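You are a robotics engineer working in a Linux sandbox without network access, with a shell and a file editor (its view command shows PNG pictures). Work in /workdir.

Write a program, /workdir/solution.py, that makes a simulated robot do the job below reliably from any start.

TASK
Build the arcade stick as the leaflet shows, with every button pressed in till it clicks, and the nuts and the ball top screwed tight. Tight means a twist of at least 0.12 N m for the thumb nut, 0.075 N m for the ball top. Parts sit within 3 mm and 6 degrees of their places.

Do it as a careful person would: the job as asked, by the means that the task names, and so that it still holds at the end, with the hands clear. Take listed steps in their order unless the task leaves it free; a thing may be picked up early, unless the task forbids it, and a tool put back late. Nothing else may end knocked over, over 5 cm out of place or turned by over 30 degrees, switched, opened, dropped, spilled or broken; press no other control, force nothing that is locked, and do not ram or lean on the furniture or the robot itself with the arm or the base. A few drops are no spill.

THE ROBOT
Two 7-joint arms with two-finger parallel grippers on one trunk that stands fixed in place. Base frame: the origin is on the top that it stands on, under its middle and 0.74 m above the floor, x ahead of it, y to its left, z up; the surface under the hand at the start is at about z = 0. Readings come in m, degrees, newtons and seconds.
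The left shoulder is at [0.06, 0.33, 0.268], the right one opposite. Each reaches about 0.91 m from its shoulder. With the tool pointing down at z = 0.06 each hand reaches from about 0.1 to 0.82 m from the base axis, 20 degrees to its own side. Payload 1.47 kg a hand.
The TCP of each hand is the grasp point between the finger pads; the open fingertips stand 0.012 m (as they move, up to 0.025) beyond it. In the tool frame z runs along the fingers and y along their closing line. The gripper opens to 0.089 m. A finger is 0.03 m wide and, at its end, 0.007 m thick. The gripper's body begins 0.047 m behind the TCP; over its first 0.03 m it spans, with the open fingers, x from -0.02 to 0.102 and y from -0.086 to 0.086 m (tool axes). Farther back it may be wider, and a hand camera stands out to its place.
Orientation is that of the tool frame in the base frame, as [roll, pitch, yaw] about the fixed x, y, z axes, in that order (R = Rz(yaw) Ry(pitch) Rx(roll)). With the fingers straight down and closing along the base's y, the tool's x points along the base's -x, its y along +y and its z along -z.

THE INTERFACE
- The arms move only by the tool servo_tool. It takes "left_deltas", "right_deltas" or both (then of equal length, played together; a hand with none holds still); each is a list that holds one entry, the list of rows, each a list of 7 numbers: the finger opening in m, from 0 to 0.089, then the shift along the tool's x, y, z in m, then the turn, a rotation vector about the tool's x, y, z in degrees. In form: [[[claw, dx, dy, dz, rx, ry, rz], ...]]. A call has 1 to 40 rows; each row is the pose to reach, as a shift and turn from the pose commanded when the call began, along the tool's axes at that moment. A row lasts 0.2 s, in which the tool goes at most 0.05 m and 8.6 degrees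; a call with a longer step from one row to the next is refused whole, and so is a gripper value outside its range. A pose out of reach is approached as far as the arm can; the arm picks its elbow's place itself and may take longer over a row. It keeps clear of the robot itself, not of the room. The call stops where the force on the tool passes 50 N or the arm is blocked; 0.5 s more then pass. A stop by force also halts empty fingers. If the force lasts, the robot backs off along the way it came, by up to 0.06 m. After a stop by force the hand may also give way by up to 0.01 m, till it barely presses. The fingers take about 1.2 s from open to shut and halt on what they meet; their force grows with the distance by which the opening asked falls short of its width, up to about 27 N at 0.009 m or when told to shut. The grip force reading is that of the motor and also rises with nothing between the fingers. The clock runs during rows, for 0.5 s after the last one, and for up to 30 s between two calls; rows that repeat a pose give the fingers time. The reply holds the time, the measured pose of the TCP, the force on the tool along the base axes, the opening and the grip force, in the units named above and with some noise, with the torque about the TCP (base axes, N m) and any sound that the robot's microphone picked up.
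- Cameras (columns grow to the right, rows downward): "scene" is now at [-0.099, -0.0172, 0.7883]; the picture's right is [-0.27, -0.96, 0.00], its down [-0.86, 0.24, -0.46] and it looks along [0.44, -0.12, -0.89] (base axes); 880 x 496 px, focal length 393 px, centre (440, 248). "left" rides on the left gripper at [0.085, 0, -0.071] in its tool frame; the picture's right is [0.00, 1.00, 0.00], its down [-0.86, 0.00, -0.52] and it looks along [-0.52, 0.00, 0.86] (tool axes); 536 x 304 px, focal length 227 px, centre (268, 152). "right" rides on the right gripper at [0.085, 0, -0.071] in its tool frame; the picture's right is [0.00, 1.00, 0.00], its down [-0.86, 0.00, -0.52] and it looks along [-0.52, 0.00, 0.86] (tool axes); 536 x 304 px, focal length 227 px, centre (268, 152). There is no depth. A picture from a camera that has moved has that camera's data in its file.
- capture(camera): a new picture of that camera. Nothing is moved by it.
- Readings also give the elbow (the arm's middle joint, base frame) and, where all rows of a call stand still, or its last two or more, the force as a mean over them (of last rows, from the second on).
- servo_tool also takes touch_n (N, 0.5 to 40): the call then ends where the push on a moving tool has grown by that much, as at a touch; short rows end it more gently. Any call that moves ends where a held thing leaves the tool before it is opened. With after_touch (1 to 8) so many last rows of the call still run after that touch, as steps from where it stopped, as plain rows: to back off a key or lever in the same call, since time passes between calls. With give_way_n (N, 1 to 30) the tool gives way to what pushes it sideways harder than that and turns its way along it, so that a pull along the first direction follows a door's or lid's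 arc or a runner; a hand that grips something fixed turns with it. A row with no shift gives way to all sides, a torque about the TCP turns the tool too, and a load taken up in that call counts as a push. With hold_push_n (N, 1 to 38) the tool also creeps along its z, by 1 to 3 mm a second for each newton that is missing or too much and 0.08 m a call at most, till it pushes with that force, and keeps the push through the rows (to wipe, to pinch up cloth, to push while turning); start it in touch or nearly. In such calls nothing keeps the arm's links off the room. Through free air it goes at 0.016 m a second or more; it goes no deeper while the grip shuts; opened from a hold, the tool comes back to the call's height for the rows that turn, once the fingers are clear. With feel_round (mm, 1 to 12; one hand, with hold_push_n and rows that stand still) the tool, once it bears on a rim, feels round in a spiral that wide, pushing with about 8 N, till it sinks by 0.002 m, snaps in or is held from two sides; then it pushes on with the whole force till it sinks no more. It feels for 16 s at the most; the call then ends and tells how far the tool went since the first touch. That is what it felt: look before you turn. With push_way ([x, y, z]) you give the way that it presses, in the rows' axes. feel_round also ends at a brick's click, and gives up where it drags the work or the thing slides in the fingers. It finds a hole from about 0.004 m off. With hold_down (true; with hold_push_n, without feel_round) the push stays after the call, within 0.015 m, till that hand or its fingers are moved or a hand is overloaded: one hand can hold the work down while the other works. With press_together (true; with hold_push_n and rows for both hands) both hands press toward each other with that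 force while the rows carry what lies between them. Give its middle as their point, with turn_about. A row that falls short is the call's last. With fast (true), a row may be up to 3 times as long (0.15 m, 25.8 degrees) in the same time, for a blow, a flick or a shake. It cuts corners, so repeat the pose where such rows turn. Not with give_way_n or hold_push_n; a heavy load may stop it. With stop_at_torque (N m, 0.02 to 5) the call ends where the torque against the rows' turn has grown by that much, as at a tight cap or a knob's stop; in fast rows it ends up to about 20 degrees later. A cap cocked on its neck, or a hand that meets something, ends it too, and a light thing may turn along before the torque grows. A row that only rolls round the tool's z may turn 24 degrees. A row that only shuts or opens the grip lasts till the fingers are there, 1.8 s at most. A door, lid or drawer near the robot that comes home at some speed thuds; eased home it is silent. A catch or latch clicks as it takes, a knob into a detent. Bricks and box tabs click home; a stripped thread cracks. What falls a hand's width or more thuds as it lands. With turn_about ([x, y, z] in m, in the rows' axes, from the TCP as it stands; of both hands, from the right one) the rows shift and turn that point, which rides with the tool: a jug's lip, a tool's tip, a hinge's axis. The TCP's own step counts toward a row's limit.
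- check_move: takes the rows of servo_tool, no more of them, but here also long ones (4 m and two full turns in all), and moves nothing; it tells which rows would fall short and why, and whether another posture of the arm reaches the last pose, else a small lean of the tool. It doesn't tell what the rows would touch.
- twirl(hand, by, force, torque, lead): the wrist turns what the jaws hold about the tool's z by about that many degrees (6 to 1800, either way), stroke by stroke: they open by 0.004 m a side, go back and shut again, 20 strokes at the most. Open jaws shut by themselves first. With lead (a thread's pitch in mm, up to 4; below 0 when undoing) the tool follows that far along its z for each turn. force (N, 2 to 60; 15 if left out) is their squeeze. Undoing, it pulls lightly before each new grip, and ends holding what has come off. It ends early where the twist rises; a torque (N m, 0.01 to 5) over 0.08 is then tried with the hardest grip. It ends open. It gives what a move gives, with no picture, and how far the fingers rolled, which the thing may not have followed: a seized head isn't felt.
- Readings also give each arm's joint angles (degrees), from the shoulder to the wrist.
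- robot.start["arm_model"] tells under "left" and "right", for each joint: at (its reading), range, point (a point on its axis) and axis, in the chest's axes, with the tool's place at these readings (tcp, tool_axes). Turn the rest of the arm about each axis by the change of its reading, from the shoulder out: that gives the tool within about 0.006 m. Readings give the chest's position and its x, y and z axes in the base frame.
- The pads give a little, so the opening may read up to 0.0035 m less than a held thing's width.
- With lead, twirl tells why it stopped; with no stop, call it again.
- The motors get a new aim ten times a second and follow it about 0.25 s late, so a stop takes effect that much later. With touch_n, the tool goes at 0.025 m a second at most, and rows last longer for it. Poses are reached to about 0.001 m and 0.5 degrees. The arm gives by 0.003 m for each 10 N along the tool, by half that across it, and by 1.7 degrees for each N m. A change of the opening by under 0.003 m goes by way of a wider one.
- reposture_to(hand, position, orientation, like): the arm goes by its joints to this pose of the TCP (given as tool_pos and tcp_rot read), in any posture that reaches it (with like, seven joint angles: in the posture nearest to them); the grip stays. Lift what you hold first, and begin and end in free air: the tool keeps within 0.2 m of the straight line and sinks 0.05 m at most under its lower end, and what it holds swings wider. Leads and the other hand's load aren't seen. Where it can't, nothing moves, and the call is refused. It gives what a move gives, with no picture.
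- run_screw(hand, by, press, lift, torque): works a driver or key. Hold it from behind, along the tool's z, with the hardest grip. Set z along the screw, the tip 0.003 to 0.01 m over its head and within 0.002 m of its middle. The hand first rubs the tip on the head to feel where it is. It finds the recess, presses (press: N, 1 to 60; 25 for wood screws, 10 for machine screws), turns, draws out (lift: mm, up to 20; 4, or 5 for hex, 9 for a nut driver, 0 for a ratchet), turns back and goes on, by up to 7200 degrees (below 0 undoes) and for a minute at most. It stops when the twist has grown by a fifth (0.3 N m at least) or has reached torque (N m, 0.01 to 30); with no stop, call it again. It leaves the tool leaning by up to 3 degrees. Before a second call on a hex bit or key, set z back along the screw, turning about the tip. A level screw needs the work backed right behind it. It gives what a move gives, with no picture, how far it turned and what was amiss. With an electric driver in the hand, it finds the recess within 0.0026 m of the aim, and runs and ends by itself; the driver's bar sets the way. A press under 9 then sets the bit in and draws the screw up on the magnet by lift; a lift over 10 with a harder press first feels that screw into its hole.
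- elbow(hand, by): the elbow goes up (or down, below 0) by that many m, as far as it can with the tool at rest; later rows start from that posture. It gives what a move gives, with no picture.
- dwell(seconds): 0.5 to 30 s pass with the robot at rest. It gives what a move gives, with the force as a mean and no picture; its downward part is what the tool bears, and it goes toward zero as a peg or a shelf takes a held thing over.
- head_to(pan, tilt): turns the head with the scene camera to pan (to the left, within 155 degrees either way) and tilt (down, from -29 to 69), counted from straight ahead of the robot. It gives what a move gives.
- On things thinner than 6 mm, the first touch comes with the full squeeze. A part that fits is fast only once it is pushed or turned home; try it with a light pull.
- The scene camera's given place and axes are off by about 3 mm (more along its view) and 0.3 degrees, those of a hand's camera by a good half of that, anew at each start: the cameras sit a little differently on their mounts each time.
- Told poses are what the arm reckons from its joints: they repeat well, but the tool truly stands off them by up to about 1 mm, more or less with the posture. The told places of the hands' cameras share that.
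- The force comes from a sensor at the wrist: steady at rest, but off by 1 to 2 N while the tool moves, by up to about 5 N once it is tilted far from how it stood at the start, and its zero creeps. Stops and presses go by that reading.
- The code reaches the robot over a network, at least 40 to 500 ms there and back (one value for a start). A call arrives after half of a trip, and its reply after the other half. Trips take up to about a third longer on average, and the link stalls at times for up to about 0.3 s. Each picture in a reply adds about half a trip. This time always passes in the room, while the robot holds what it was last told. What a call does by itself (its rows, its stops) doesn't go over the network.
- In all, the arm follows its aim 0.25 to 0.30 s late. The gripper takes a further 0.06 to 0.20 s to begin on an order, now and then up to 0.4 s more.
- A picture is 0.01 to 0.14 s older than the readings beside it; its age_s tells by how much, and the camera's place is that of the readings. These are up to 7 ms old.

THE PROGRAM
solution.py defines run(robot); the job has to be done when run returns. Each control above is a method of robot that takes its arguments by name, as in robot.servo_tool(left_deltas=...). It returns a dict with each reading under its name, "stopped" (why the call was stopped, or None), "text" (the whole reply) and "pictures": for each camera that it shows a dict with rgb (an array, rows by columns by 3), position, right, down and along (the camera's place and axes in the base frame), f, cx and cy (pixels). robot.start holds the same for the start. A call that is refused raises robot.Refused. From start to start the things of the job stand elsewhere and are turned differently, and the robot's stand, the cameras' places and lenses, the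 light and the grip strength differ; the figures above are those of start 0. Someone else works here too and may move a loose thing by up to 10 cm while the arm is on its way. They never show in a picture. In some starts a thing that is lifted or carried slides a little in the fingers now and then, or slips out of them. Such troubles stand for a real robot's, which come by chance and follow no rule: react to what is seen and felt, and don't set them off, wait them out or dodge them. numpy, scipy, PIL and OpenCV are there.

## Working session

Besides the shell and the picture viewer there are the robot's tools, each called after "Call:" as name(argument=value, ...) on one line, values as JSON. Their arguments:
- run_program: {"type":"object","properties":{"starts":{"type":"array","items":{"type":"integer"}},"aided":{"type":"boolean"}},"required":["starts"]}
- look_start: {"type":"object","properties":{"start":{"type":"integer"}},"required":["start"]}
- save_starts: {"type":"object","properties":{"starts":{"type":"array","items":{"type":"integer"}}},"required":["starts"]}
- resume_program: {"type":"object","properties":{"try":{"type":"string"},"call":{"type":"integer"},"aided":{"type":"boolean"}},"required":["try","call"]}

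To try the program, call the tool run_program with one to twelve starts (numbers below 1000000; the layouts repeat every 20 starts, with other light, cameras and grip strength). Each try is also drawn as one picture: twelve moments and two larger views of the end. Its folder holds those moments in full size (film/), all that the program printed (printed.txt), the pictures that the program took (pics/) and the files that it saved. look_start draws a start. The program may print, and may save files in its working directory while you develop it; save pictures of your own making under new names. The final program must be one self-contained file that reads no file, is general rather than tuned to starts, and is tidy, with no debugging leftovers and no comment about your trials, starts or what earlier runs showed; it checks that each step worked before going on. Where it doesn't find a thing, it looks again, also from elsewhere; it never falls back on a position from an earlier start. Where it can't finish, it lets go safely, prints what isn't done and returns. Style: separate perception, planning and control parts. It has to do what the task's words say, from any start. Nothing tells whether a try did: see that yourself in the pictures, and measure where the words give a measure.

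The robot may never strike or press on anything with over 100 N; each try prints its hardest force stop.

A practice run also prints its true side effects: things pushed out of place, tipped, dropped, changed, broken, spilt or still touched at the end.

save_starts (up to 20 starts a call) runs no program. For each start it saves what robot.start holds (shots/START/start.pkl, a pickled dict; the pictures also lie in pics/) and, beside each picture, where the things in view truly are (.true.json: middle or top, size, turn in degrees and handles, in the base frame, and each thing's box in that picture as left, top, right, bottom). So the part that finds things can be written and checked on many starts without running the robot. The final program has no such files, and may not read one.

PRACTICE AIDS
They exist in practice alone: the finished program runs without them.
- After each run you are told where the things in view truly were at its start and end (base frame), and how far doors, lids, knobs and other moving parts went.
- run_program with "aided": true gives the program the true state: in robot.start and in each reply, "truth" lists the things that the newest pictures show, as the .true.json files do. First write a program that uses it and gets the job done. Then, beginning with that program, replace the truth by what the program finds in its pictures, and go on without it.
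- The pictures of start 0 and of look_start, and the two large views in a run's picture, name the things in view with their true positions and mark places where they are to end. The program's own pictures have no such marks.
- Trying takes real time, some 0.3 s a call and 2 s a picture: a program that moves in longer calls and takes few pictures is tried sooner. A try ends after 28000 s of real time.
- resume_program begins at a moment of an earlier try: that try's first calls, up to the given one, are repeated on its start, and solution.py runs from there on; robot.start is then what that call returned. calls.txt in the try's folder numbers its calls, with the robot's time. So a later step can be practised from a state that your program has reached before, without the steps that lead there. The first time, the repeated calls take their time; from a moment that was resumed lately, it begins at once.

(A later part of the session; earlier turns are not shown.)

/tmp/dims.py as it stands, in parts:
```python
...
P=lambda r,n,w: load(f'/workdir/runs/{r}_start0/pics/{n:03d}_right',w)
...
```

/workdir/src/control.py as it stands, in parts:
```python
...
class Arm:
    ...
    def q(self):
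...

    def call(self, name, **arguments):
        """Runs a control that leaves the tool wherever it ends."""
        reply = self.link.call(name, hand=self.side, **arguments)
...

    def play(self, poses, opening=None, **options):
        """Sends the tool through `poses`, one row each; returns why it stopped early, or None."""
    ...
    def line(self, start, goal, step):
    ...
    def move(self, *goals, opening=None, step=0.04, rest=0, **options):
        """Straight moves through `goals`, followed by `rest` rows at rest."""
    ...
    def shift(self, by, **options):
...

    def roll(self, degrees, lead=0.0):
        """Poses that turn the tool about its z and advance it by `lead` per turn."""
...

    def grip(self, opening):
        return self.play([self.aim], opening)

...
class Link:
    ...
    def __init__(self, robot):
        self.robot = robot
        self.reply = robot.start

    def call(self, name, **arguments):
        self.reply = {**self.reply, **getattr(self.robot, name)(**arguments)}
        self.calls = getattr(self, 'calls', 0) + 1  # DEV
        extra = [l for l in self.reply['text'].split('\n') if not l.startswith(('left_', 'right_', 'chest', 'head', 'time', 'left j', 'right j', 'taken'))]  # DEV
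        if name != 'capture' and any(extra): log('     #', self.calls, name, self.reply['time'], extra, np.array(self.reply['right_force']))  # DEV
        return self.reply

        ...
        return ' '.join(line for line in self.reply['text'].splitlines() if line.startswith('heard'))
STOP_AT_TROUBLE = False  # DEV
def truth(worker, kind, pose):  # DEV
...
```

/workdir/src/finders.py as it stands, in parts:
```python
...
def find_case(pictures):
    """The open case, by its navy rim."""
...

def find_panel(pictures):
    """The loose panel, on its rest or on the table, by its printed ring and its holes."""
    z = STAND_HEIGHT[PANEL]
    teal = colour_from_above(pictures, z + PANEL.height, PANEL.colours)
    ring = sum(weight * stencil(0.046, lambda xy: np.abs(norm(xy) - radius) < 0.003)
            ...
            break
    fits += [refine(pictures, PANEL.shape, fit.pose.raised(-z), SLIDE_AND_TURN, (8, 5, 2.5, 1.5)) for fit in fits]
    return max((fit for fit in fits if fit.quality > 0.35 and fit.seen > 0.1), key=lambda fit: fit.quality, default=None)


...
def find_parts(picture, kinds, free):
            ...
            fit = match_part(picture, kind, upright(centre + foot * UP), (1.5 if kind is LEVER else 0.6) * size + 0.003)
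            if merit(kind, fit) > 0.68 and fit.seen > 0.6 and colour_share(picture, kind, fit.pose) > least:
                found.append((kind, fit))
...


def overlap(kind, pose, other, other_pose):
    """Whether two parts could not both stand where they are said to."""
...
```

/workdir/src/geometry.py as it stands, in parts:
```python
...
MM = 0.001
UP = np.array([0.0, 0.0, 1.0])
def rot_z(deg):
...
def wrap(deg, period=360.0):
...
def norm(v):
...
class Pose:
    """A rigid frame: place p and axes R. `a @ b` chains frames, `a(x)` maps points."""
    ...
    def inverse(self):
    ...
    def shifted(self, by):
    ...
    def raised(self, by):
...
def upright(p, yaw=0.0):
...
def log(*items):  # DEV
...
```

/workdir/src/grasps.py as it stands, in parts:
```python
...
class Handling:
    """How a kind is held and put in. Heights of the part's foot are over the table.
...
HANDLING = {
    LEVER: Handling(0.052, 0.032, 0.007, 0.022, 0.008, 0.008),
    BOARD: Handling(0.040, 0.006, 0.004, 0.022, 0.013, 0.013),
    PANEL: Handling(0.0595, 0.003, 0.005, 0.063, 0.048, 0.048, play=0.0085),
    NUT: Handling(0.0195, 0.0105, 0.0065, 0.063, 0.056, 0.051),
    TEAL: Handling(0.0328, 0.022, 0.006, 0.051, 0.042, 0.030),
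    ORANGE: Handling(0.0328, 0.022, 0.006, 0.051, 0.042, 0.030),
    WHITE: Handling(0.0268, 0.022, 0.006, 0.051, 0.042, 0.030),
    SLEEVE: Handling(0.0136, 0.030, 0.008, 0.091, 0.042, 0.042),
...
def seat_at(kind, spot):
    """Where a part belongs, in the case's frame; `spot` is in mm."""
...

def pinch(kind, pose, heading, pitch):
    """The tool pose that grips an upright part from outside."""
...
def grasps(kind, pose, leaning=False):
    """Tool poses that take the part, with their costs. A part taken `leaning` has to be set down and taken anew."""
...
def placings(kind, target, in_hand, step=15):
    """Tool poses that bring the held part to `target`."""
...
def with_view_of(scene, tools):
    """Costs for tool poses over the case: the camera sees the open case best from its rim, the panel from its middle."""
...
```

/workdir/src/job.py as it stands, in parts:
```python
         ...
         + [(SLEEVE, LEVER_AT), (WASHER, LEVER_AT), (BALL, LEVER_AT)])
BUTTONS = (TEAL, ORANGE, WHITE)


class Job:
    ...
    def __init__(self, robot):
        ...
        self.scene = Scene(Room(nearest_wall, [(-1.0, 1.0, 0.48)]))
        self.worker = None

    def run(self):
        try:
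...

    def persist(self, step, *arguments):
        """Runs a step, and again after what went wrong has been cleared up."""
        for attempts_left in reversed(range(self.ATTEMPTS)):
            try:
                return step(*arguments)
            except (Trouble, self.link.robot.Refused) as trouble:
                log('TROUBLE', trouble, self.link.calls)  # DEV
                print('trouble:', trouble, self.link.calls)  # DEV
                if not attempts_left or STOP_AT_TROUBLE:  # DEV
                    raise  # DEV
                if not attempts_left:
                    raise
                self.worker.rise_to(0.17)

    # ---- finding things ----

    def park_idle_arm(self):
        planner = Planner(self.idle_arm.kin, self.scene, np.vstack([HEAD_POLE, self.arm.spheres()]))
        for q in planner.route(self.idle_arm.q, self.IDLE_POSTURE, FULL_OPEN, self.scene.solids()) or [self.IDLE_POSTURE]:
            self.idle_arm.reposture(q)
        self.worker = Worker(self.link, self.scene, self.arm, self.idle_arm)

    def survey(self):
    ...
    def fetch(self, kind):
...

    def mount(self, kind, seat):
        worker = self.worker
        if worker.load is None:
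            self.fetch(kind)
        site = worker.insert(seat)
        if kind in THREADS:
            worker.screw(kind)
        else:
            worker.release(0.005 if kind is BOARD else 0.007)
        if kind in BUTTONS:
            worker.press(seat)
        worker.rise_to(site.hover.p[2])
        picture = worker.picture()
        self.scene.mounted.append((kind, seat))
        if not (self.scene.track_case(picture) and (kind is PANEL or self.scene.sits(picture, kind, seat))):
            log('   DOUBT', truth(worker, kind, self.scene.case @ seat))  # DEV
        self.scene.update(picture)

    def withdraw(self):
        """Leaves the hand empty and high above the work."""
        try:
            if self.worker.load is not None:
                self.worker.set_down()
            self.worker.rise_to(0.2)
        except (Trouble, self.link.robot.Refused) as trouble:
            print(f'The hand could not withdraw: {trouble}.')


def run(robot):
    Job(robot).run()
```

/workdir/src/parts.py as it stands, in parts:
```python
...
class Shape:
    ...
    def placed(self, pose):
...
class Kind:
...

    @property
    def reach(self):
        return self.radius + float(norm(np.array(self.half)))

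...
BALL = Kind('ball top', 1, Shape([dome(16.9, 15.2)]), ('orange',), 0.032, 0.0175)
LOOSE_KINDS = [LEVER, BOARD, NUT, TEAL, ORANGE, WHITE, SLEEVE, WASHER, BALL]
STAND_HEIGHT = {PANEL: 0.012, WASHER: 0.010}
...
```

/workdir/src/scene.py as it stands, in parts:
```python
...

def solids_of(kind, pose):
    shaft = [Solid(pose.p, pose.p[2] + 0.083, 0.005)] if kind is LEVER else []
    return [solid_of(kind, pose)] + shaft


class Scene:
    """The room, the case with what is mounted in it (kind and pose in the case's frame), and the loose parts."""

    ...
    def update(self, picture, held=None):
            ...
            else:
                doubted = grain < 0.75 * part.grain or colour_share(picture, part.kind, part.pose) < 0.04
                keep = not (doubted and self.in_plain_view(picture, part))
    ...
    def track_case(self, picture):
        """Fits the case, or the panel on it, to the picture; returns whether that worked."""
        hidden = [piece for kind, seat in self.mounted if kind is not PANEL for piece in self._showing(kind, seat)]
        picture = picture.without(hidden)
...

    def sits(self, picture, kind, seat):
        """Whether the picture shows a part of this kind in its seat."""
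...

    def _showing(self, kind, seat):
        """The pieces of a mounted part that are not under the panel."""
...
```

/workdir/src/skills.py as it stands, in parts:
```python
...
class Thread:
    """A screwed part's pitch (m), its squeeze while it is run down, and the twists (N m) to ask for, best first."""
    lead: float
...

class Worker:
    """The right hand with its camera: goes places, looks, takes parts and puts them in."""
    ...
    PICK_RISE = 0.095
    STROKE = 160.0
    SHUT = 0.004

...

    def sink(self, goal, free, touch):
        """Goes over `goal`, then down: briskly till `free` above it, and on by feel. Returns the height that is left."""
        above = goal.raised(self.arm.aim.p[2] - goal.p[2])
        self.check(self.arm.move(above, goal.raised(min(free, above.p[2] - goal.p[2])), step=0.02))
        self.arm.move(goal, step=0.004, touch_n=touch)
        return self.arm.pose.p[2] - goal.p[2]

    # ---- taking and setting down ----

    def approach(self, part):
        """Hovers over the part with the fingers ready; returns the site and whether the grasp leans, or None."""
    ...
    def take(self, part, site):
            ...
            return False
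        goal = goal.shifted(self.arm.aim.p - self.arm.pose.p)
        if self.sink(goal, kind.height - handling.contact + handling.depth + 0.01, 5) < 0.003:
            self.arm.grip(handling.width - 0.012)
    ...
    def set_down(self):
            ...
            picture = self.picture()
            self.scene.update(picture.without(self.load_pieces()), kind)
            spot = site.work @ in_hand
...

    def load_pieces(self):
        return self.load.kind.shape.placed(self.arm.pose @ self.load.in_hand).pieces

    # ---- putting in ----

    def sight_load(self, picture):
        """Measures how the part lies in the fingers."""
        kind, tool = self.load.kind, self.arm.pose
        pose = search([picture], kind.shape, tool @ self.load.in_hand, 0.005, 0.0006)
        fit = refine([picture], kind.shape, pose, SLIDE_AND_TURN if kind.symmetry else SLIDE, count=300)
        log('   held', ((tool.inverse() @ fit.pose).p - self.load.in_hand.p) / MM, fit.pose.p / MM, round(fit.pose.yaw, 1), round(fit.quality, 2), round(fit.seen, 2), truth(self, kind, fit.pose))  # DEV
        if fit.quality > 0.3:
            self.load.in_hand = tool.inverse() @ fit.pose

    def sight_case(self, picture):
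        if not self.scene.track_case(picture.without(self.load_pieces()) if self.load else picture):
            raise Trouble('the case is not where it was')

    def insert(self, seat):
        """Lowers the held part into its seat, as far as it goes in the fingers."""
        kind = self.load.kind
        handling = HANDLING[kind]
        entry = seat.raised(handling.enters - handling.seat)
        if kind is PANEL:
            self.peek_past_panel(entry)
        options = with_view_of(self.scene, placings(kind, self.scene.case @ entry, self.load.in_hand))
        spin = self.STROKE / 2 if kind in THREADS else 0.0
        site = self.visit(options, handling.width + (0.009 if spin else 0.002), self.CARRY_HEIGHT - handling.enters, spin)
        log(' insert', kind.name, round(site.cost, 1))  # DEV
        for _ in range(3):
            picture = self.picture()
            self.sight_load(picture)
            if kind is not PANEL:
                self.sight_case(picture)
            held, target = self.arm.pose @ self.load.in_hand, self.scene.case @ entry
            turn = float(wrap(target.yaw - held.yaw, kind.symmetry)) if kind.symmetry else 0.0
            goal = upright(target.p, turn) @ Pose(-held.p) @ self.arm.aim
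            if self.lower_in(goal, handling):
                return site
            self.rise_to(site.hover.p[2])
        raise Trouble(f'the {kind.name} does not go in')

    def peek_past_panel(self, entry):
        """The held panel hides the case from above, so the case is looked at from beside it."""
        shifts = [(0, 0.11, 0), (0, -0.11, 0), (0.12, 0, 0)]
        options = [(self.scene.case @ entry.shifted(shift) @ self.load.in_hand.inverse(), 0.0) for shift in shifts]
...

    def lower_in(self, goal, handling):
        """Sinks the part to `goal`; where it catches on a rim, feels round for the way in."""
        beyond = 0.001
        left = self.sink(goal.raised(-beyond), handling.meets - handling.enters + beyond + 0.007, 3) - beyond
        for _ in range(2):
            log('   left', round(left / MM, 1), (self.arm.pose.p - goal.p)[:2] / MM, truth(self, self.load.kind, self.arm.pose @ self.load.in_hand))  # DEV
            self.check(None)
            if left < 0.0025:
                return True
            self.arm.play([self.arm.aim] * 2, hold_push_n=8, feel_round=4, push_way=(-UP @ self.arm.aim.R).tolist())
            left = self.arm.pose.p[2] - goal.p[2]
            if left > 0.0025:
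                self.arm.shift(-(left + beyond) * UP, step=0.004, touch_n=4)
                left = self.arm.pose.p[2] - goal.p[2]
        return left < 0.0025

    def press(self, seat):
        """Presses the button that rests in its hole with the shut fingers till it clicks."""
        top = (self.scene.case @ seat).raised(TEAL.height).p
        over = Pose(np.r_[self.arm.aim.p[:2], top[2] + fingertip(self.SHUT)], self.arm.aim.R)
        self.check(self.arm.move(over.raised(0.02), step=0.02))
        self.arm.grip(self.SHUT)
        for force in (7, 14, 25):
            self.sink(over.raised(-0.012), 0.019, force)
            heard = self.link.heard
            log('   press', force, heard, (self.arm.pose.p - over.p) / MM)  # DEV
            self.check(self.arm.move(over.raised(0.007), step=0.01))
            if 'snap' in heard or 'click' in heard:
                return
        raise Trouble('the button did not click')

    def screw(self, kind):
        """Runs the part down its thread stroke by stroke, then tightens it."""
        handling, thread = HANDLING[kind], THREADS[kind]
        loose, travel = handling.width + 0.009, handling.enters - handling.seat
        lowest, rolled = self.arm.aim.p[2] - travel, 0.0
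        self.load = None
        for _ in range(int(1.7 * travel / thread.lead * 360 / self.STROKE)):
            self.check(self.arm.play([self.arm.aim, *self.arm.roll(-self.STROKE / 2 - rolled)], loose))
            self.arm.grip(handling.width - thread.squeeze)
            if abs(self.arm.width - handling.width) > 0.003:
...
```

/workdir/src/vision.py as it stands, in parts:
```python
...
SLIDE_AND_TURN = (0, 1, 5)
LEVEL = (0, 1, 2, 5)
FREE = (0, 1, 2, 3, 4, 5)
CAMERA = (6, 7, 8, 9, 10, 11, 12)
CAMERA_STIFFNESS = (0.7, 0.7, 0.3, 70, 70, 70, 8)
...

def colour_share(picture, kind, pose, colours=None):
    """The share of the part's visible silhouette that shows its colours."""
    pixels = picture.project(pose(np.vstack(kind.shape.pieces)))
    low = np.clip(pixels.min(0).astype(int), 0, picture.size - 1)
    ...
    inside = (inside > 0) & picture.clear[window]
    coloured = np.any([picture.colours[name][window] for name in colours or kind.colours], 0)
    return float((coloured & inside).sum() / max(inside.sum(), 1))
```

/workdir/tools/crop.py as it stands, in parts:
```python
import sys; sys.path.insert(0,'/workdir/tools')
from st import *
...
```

View /workdir/view/m.png

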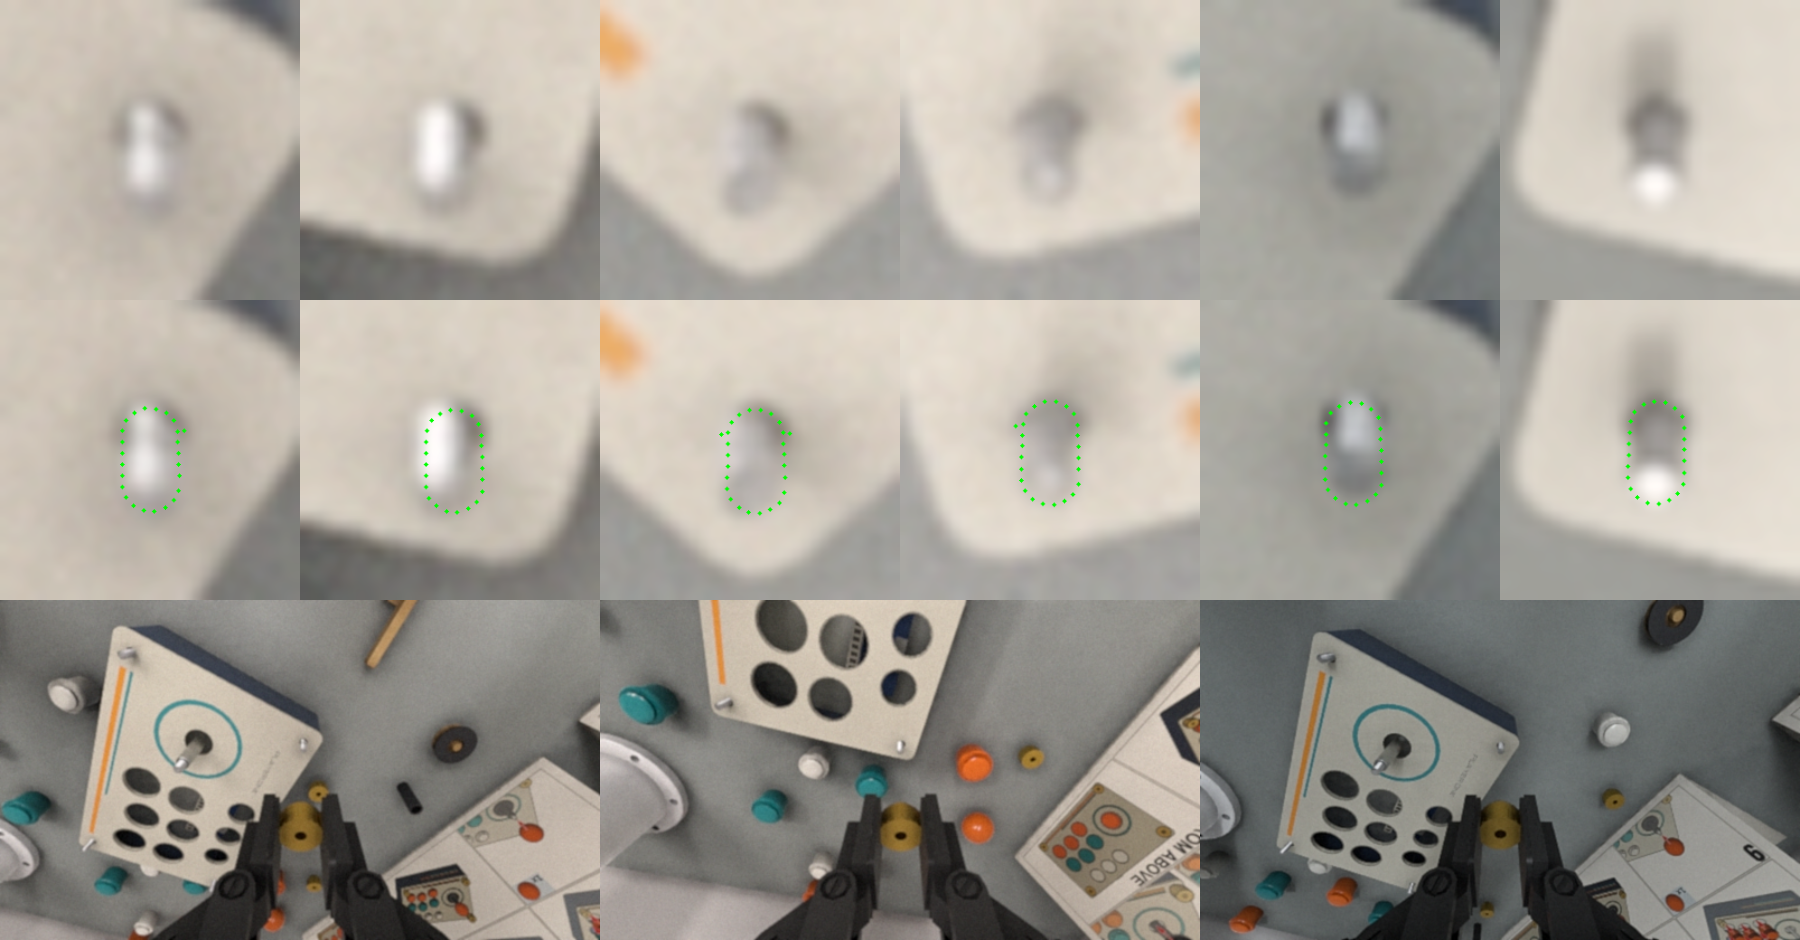

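```bash
cd /workdir
python3 - <<'E'
import re
def edit(path,pairs):
    s=open(path).read()
    for a,b in pairs:
        if isinstance(a,tuple):
            i=s.index(a[0]); j=s.index(a[1],i) if a[1] else len(s); s=s[:i]+b+s[j:]
        else:
            assert s.count(a)==1,(path,a,s.count(a)); s=s.replace(a,b)
    open(path,'w').write(s)
open('/workdir/tools/ed.py','w').write('''def edit(path,pairs):
    path='/workdir/src/'+path; s=open(path).read()
    for a,b in pairs:
        if isinstance(a,tuple):
            assert s.count(a[0])==1,(path,a[0],s.count(a[0])); i=s.index(a[0]); j=s.index(a[1],i) if a[1] else len(s); s=s[:i]+b+s[j:]
        else:
            assert s.count(a)==1,(path,a,s.count(a)); s=s.replace(a,b)
    open(path,'w').write(s)
''')
E
cat > /tmp/e1.py <<'E'
import sys; sys.path.insert(0,'/workdir/tools')
from ed import edit
edit('parts.py',[("LOOSE_KINDS = [","BUTTONS = (TEAL, ORANGE, WHITE)\nLOOSE_KINDS = [")])
edit('finders.py',[(("def find_panel(pictures):","    teal = colour"),'''def find_panel(pictures, z=STAND_HEIGHT[PANEL]):
    """The panel, at the height z or on the table, by its printed ring and its holes."""
'''),
("    fits += [refine(pictures, PANEL.shape, fit.pose.raised(-z), SLIDE_AND_TURN, (8, 5, 2.5, 1.5)) for fit in fits]\n",
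 "    if z < CASE.height:\n        fits += [refine(pictures, PANEL.shape, fit.pose.raised(-z), SLIDE_AND_TURN, (8, 5, 2.5, 1.5)) for fit in fits]\n"),
("def overlap(",'''def sight_held(picture, kind, expected):
    """Fits a part that is held at about `expected` and may have slid down. Returns the fit and how far the part leans."""
    flat = SLIDE_AND_TURN if kind.symmetry else SLIDE
    starts = [search([picture], kind.shape, expected.raised(-slid * MM), 0.004, 0.0006) for slid in (0, 4, 8)]
    fit = refine([picture], kind.shape, starts[0], flat, count=300)
    slid = max((refine([picture], kind.shape, start, flat + (2,), count=300) for start in starts), key=lambda fit: fit.quality)
    log('      held0', (fit.pose.p - expected.p) / MM, round(fit.quality, 2), 'slid', (slid.pose.p - expected.p) / MM, round(slid.quality, 2))  # DEV
    if norm(fit.pose.p - expected.p) > 0.002 or fit.quality < 0.8 * slid.quality:
        fit = slid
    return fit, 0.0 if kind is BALL else refine([picture], kind.shape, fit.pose, flat + (2, 3, 4), count=300).pose.tilt


def overlap('''),
])
edit('scene.py',[(("def solids_of(","class Scene"),'''def solids_of(kind, pose):
    if kind in BUTTONS:
        return [Solid(pose.p, pose.p[2] + 0.024, kind.radius), Solid(pose.p, pose.p[2] + kind.height, kind.radius - 0.004)]
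    return [solid_of(kind, pose)] + [Solid(pose.p, pose.p[2] + 0.083, 0.005)] * (kind is LEVER)


'''),
(("    def sits(self","    def _showing"),'''    def refind_case(self, picture):
        """Looks for the case anywhere in the picture; returns whether it is there."""
        fit = find_panel([picture], CASE.height) if self.closed else find_case([picture])
        if fit is not None:
            self.case = upright(fit.pose.p * (1, 1, 0), fit.pose.yaw)
        return fit is not None

    def locate(self, picture, kind, seat):
        """Where the picture shows a part of this kind, if that is about at `seat`; else None."""
        if kind is PANEL:
            fit = refine([picture], PANEL.shape, self.case @ seat, SLIDE_AND_TURN, (4, 2.5, 1.5), count=400)
            log('   sits panel', (fit.pose.p - (self.case @ seat).p) / MM, round(fit.quality, 2), round(fit.seen, 2))  # DEV
            return fit.pose if fit.quality > 0.5 and norm(fit.pose.p - (self.case @ seat).p) < 0.0025 else None
        shape = Shape(self._showing(kind, seat), kind.shape.contrast)
        picture = picture.without([piece for other in self.mounted if other[0] is SLEEVE and kind is WASHER for piece in self._showing(*other)])
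        fit = refine([picture], shape, Pose(), SLIDE, (4, 2.5, 1.5))
        coloured = colour_share(picture, shape, fit.pose, kind.colours)
        log('   sits', kind.name, fit.pose.p[:2] / MM, round(fit.quality, 2), round(fit.seen, 2), 'colour', round(coloured, 2))  # DEV
        if fit.quality > 0.3 and norm(fit.pose.p) < 0.0028 and (kind not in (TEAL, ORANGE) or coloured > 0.3):
            return fit.pose @ self.case @ seat
        return None

'''),
("colour_share(picture, part.kind, part.pose)","colour_share(picture, part.kind.shape, part.pose, part.kind.colours)"),
])
edit('finders.py',[("colour_share(picture, kind, fit.pose)","colour_share(picture, kind.shape, fit.pose, kind.colours)")])
edit('vision.py',[("def colour_share(picture, kind, pose, colours=None):","def colour_share(picture, shape, pose, colours):"),
("The share of the part's visible silhouette that shows its colours.","The share of the shape's visible silhouette that shows one of these colours."),
("np.vstack(kind.shape.pieces)","np.vstack(shape.pieces)"),("for name in colours or kind.colours]","for name in colours]"),
("LEVEL = (0, 1, 2, 5)\nFREE = (0, 1, 2, 3, 4, 5)\n","")])
edit('grasps.py',[("TEAL: Handling(0.0328, 0.022, 0.006, 0.051, 0.042","TEAL: Handling(0.0328, 0.022, 0.006, 0.051, 0.044"),
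("ORANGE: Handling(0.0328, 0.022, 0.006, 0.051, 0.042","ORANGE: Handling(0.0328, 0.022, 0.006, 0.051, 0.044"),
("WHITE: Handling(0.0268, 0.022, 0.006, 0.051, 0.042","WHITE: Handling(0.0268, 0.022, 0.006, 0.051, 0.044"),
("def pinch(",'''def entry_to(kind, seat):
    """Where the fingers leave a part, before it is pressed or screwed home."""
    return seat.raised(HANDLING[kind].enters - HANDLING[kind].seat)


def pinch('''),
])
edit('control.py',[
("    def call(self, name, **arguments):\n        \"\"\"Runs a control that leaves",'''    def aim_for(self, pose):
        """The pose to command so that the tool comes to stand at `pose`, given how far it stands off its aim now."""
        return pose.shifted(self.aim.p - self.pose.p)

    def call(self, name, **arguments):
        """Runs a control that leaves'''),
(("    def roll(self","    def grip("),'''    def roll(self, degrees, lead=0.0, start=None):
        """Poses that turn the tool about its z and advance it by `lead` per turn; the first rows give the fingers time."""
        angles = np.r_[np.sign(degrees) * np.array([0.5, 1]), np.linspace(0, degrees, int(abs(degrees) / 23.5) + 2)[1:]]
        return [(start or self.aim) @ Pose((0, 0, lead * angle / 360), rot_z(angle)) for angle in angles]

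'''),
("        self.reply = robot.start\n","        self.reply = robot.start\n        self.clicks = 0\n"),
("        self.calls = getattr(self","        heard = [line for line in self.reply['text'].splitlines() if line.startswith('heard')]\n        self.clicks += any('snap' in line or 'click' in line for line in heard)\n        self.calls = getattr(self"),
(("\n    @property\n    def heard","STOP_AT_TROUBLE"),""),
("if name != 'capture' and any(extra): log(","extra = [l.split('; the commanded')[0].replace('(right hand): the force on the tool changed by as much as was asked', 'touch') for l in extra]  # DEV\n        if name != 'capture' and any(extra): log("),
])
edit('skills.py',[
("    STROKE = 160.0\n","    STROKES = (280.0, 160.0)\n"),
(("    def sink(self","    # ---- taking"),'''    def sink(self, goal, free, touch):
        """Goes over `goal`, then down: briskly till `free` above it, and on by feel. Returns the height that is left."""
        height = self.arm.aim.p[2] - goal.p[2]
        free = min(free, height)
        self.check(self.arm.move(goal.raised(height), goal.raised(free), step=0.02))
        aim = self.arm.aim_for(goal)
        self.arm.move(aim.raised(free - 0.002), aim, step=0.004, touch_n=touch)
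        return self.arm.pose.p[2] - goal.p[2]

'''),
("        goal = goal.shifted(self.arm.aim.p - self.arm.pose.p)\n",""),
(("    def sight_load(","    def peek_past_panel"),'''    def sight_load(self, picture):
        """Measures how the part lies in the fingers."""
        kind, tool = self.load.kind, self.arm.pose
        fit, lean = sight_held(picture, kind, tool @ self.load.in_hand)
        log('   held', ((tool.inverse() @ fit.pose).p - self.load.in_hand.p) / MM, fit.pose.p / MM, round(fit.pose.yaw, 1), 'lean', round(lean, 1), round(fit.quality, 2), round(fit.seen, 2), truth(self, kind, fit.pose))  # DEV
        if fit.quality > 0.3:
            self.load.in_hand = tool.inverse() @ fit.pose

    def sight_case(self, picture):
        """Brings the case's pose up to date; returns False if it had to be sought anew from above."""
        if self.scene.track_case(self.past_load(picture)):
            return True
        for x, y in ((0, 0), (0.08, 0.08), (0.08, -0.08)):
            if self.scene.refind_case(self.past_load(self.picture_from(self.scene.case.p + (x, y, 0), 0.36))):
                return False
        raise Trouble('the case is not to be seen')

    def hover_over(self, kind, seat):
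        """Goes over a seat, with its part or without. Returns the site and the stroke that the tool is free to roll there."""
        handling, entry = HANDLING[kind], self.scene.case @ entry_to(kind, seat)
        tools = placings(kind, entry, self.load.in_hand) if self.load else [tool for tool, _ in grasps(kind, entry)]
        options, width = with_view_of(self.scene, tools), handling.width + (0.009 if kind in THREADS else 0.002)
        plans = [(self.plan(options, width, self.CARRY_HEIGHT - handling.enters, stroke / 2), stroke)
                 for stroke in (self.STROKES if kind in THREADS else (0.0,))]
        plans = [(plan[0].cost - stroke / 40, plan, stroke) for plan, stroke in plans if plan]
        if not plans:
            raise Trouble(f'there is no free way to the seat of the {kind.name}')
        _, plan, stroke = min(plans, key=lambda entry: entry[0])
        log(' hover', kind.name, round(plan[0].cost, 1), stroke)  # DEV
        return self.travel(*plan), stroke

    def insert(self, seat):
        """Lowers the held part into its seat, as far as it goes in the fingers. Returns the site and the stroke."""
        kind, site = self.load.kind, None
        entry = entry_to(kind, seat)
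        for _ in range(4):
            if site is None:
                if kind is PANEL:
                    self.peek_past_panel(entry)
                site, stroke = self.hover_over(kind, seat)
            picture = self.picture()
            self.sight_load(picture)
            if kind is not PANEL and not self.sight_case(picture):
                site = None
                continue
            held, target = self.arm.pose @ self.load.in_hand, self.scene.case @ entry
            turn = float(wrap(target.yaw - held.yaw, kind.symmetry)) if kind.symmetry else 0.0
            goal = upright(target.p, turn) @ Pose(-held.p) @ Pose(self.arm.pose.p, self.arm.aim.R)
            if self.lower_in(goal, HANDLING[kind]):
                return site, stroke
            self.rise_to(site.hover.p[2])
        raise Trouble(f'the {kind.name} does not go in')

'''),
("picture.without(self.load_pieces()), kind)","self.past_load(picture), kind)"),
(("    def load_pieces(","    # ---- putting in"),'''    def past_load(self, picture):
        """The picture with the held part masked out."""
        return picture.without(self.load.kind.shape.placed(self.arm.pose @ self.load.in_hand).pieces) if self.load else picture

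'''),
(("    def lower_in(",None),'''    def lower_in(self, goal, handling):
        """Sinks the part to `goal`; where it catches on a rim, pushes a little harder and then feels round for the way in."""
        def left():
            self.check(None)
            log('   left', round((self.arm.pose.p[2] - goal.p[2]) / MM, 1), (self.arm.pose.p - goal.p)[:2] / MM, truth(self, self.load.kind, self.arm.pose @ self.load.in_hand))  # DEV
            return self.arm.pose.p[2] - goal.p[2]

        beyond, near_enough = 0.001, 0.0025
        self.sink(goal.raised(-beyond), handling.meets - handling.enters + beyond + 0.007, 3)
        for feel in (False, True):
            if feel and left() > near_enough:
                self.arm.play([self.arm.aim] * 2, hold_push_n=8, feel_round=3, push_way=(-UP @ self.arm.aim.R).tolist())
            if left() > near_enough:
                self.arm.shift(-(left() + beyond) * UP, step=0.002, touch_n=7)
        return left() < near_enough

    def press(self, button, clicks):
        """Presses the button that rests in its hole with the shut fingers; `clicks` were heard before it was put there."""
        over = Pose(button.raised(TEAL.height + fingertip(self.SHUT)).p, self.arm.aim.R)
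        self.check(self.arm.move(over.raised(0.022), step=0.02))
        self.arm.grip(self.SHUT)
        for force in (7, 14, 25):
            left = self.sink(over.raised(-0.012), 0.019, force) - 0.012
            log('   press', force, self.link.clicks - clicks, round(left / MM, 1))  # DEV
            self.check(self.arm.move(over.raised(0.007), step=0.01))
            if self.link.clicks > clicks:
                break
        if abs(left) > 0.0025:
            raise Trouble('the button did not go home')

    def screw(self, kind, pose, stroke):
        """Runs the part that stands on its thread at `pose` down stroke by stroke, and tightens it."""
        handling, thread = HANDLING[kind], THREADS[kind]
        loose, middle = handling.width + 0.009, Pose(pinch(kind, pose, 0, 0).p, self.arm.aim.R)
        way = pose.p[2] - handling.seat
        self.load = None
        self.arm.grip(loose)
        if self.sink(middle, 0.02, 5) > 0.003:
            raise Trouble(f'the fingers do not get round the {kind.name}')

        def roll_back_to(angle):
            now = (middle.inverse() @ self.arm.aim).yaw
            self.check(self.arm.play(self.arm.roll(angle - now, start=middle @ Pose(R=rot_z(now))), loose))

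        for _ in range(int(1.7 * (handling.enters - handling.seat) / thread.lead * 360 / stroke) + 3):
            roll_back_to(-stroke / 2)
            stopped = self.arm.play(self.arm.roll(stroke, thread.lead * (way > 0)), handling.width - thread.squeeze, stop_at_torque=0.07)
            if abs(self.arm.width - handling.width) > 0.003:
                raise Trouble(f'the {kind.name} is not between the fingers')
            advance = thread.lead * (way > 0) * ((middle.inverse() @ self.arm.aim).yaw + stroke / 2) / 360
            middle, way = middle.raised(-advance), way - advance
            if stopped:
                log('   strokes', _ + 1, round(way / MM, 1), truth(self, kind, self.arm.pose))  # DEV
                roll_back_to(-stroke / 4)
                reply = self.arm.call('twirl', by=60, force=15, torque=thread.twist, lead=thread.lead / MM)
                self.arm.grip(loose)
                if 'rose to the torque' in reply['text']:
                    return
        raise Trouble(f'the {kind.name} does not get tight')
'''),
(("    \"\"\"A screwed part's pitch","class Worker"),'''    """A screwed part's pitch (m), its squeeze (m) while it is run down, and the twist (N m) to tighten it to."""
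    lead: float
    squeeze: float
    twist: float


THREADS = {NUT: Thread(0.0008, 0.0045, 0.18), BALL: Thread(0.001, 0.004, 0.13)}


'''),
])
edit('job.py',[("BUTTONS = (TEAL, ORANGE, WHITE)\n",""),
(("    def persist(","    # ---- finding"),'''    def persist(self, step, *arguments):
        """Runs a step; where it goes wrong, lifts the hand clear and runs it again."""
        for attempt in range(self.ATTEMPTS):
            try:
                if attempt:
                    self.worker.rise_to(0.17)
                return step(*arguments)
            except (Trouble, self.link.robot.Refused) as trouble:
                log('TROUBLE', trouble, self.link.calls)  # DEV
                print('trouble:', trouble, self.link.calls)  # DEV
                if 'slipped' in str(trouble): self.debug_drop()  # DEV
                if attempt == self.ATTEMPTS - 1:
                    raise

    def debug_drop(self):  # DEV
        where = self.arm.pose.p * (1, 1, 0)  # DEV
        log('DROP at', self.arm.pose.p / MM)  # DEV
        self.worker.rise_to(0.17)  # DEV
        self.scene.update(self.worker.picture_from(where, 0.3))  # DEV
        log([(t['name'], t['centre'], t['tilt']) for t in self.link.reply.get('truth') or []])  # DEV

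'''),
("        self.worker = None\n","        self.worker = None\n        self.tried = None\n"),
(("    def mount(self","    def withdraw"),'''    def mount(self, kind, seat):
        """Puts a part into its seat, unless an earlier attempt left it there, makes it fast and checks it."""
        worker, clicks, pose = self.worker, self.link.clicks, None
        if self.tried is seat and worker.load is None:
            site, stroke = worker.hover_over(kind, seat)
            pose = self.find_in_seat(kind, seat) or self.find_in_seat(kind, entry_to(kind, seat))
        if pose is None:
            if worker.load is None:
                self.fetch(kind)
            self.tried = seat
            site, stroke = worker.insert(seat)
            pose = self.arm.pose @ worker.load.in_hand
            if kind not in THREADS:
                worker.release(0.005 if kind is BOARD else 0.007)
        if kind in THREADS:
            worker.screw(kind, pose, stroke)
        elif kind in BUTTONS:
            worker.press(pose.raised(seat.p[2] - pose.p[2]), clicks)
        worker.rise_to(site.work.p[2] + 0.04)
        if self.find_in_seat(kind, seat) is None:
            log('   DOUBT', truth(worker, kind, self.scene.case @ seat))  # DEV
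            if 0:  # DEV
                raise Trouble(f'the {kind.name} is not in its seat')
        self.scene.mounted.append((kind, seat))
        worker.rise_to(site.hover.p[2])

    def find_in_seat(self, kind, seat):
        picture = self.worker.picture()
        if kind is not PANEL:
            self.scene.track_case(picture.without(self.scene.showing(kind, seat)))
        return self.scene.locate(picture, kind, seat)

'''),
])
s=open('/workdir/src/scene.py').read().replace('_showing','showing'); open('/workdir/src/scene.py','w').write(s)
E
python3 /tmp/e1.py && python3 tools/build.py dev && grep -n "FREE\|LEVEL\b" src/*.py | head
```

```text
1937 lines
src/scene.py:6:PANEL_LEVEL = CASE.height + PANEL.height
src/scene.py:165:        floor = PANEL_LEVEL if self.closed else 0.0
```

```bash
cd /workdir && sed -i 's/self.arm.move(aim.raised(free - 0.002), aim/self.arm.move(aim.raised(max(free - 0.002, 0)), aim/' src/skills.py && cat > /tmp/a5.py <<'E'
import sys; sys.path.insert(0,'/workdir/tools')
from dims import *
import geometry,finders,scene as sc
def lg(*a): print(*a)
finders.log=sc.log=lg
for run,n in (('022_start40',49),('022_start40',112),('022_start40',391),('022_start43',63),('022_start41',194)):
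    p=get(run,n); t=time.time(); f,lean=sight_held(p,p.load.kind,p.tool@p.load.in_hand); print(p.load.kind.name,round(lean,1),round(time.time()-t,2))
for n,kind,spot in ((56,LEVER,LEVER_AT),(96,BOARD,BOARD_AT),(118,PANEL,(0,0)),(183,NUT,STUDS[0]),(403,TEAL,TEAL_HOLES[0]),(403,TEAL,TEAL_HOLES[1]),(403,WHITE,WHITE_HOLES[0]),(183,NUT,STUDS[3]),(403,SLEEVE,LEVER_AT),(403,WASHER,LEVER_AT),(403,BALL,LEVER_AT),(56,BOARD,BOARD_AT)):
    p=get('022_start40',n); seat=seat_at(kind,spot)
    if kind is not PANEL: p.scene.track_case(p.without(p.scene.showing(kind,seat)))
    print(n,kind.name,p.scene.locate(p,kind,seat) is not None)
p=get('022_start40',516); P=planner(p); q=np.array(p.reply['right_joint angles'])
for kind,spots,ih in ((ORANGE,ORANGE_HOLES[1:],p.load.in_hand),(NUT,STUDS,None)):
  if kind is NUT: p.scene.mounted=p.scene.mounted[:3]
  for spot in spots:
    h=HANDLING[kind]; entry=p.scene.case@entry_to(kind,seat_at(kind,spot)); tools=placings(kind,entry,ih) if ih else [t for t,_ in grasps(kind,entry)]
    for stroke in ((280,160) if kind is NUT else (0,)):
        t=time.time(); s=next(P.sites(with_view_of(p.scene,tools),q,h.width+(.009 if stroke else .002),p.scene.solids(),.13-h.enters,None,stroke/2),None)
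        print(kind.name,spot,stroke,s and (round(s.cost,1),s.q.round()),round(time.time()-t,1))
E
python3 /tmp/a5.py
```

```text
      held0 [ 0.39 -0.08  0.  ] 0.73 slid [0.38 0.1  0.15] 0.74
lever unit 1.0 0.04
      held0 [-0.61 -0.86  0.  ] 0.77 slid [-0.88 -0.56 -0.54] 0.84
panel 0.2 0.09
      held0 [-0.14 -0.53  0.  ] 0.63 slid [-0.21 -0.51 -0.06] 0.63
teal button 1.2 0.03
      held0 [-0.53  1.69  0.  ] 0.42 slid [-0.53 -0.99 -5.09] 0.72
encoder board 1.1 0.04
      held0 [ 0.23 -0.88  0.  ] 0.64 slid [-1.41  1.54  2.8 ] 0.86
thumb nut 1.1 0.03
   case [264.19 -80.86] -89.87 0.61 0.85
   sits lever unit [ 0.01 -0.42] 0.68 1.0 colour 0.25
56 lever unit True
   case [264.12 -82.  ] -89.95 0.6 0.8
   sits encoder board [ 0.27 -0.15] 0.6 1.0 colour 0.26
96 encoder board True
   sits panel [0.42 0.46 0.  ] 0.86 0.65
118 panel True
   case [264.16 -80.98] -89.16 0.78 0.9
   sits thumb nut [ 0.41 -0.92] 0.92 1.0 colour 0.82
183 thumb nut True
   case [264.33 -81.12] -89.03 0.82 0.8
   sits teal button [-0.2  -0.05] 0.63 1.0 colour 0.72
403 teal button True
   case [264.36 -81.14] -89.01 0.8 0.81
   sits teal button [0.11 0.35] 0.47 1.0 colour 0.0
403 teal button False
   case [264.36 -81.12] -89.03 0.79 0.81
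   sits white button [-0.84 -0.08] 0.32 1.0 colour 0.0
403 white button True
   case [264.18 -80.98] -89.16 0.77 0.89
   sits thumb nut [0. 0.] 0.01 1.0 colour 0.0
183 thumb nut False
   case [264.33 -81.1 ] -89.03 0.8 0.84
   sits shaft sleeve [1.16 1.29] 0.23 1.0 colour 0.33
403 shaft sleeve False
   case [264.34 -81.11] -89.02 0.8 0.82
   sits dust washer [-3.62  1.83] 0.1 1.0 colour 0.17
403 dust washer False
   case [264.34 -81.11] -89.02 0.79 0.8
   sits ball top [-1.3  -5.65] 0.13 1.0 colour 0.0
403 ball top False
   case [264.19 -80.86] -89.87 0.61 0.85
   sits encoder board [ 3.5  -4.24] 0.11 1.0 colour 0.0
56 encoder board False
orange button [ 40 -28] 0 (4.7, array([ 19., -42.,  30., 158.,  22.,  62., -60.])) 0.4
orange button [ 78 -32] 0 (2.8, array([ 11., -52.,  32., 162.,  27.,  68.,   5.])) 0.4
thumb nut [-98  63] 280 (3.9, array([ 19.,  -1.,  33., 130.,   1.,  51.,   6.])) 0.3
thumb nut [-98  63] 160 (3.5, array([ 19.,  -1.,  33., 130.,   1.,  51.,  66.])) 0.2
thumb nut [98 63] 280 (3.2, array([ -4., -32.,  32., 154.,  20.,  55., -18.])) 0.2
thumb nut [98 63] 160 (2.2, array([  4., -29.,  25., 154.,  15.,  54., -74.])) 0.2
thumb nut [ 98 -63] 280 (14.3, array([ -24.,  -33.,   51.,  148., -150.,  -58.,   19.])) 0.2
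thumb nut [ 98 -63] 160 (11.4, array([ -32.,  -39.,   54.,  149., -145.,  -61.,   86.])) 0.2
thumb nut [-98 -63] 280 (5.2, array([ 21., -19.,  46., 142.,  17.,  52.,   8.])) 0.2
thumb nut [-98 -63] 160 (2.5, array([ 21., -19.,  46., 142.,  17.,  52.,  68.])) 0.2
```

```bash
cd /workdir && python3 tools/build.py dev
```

```text
1937 lines
```

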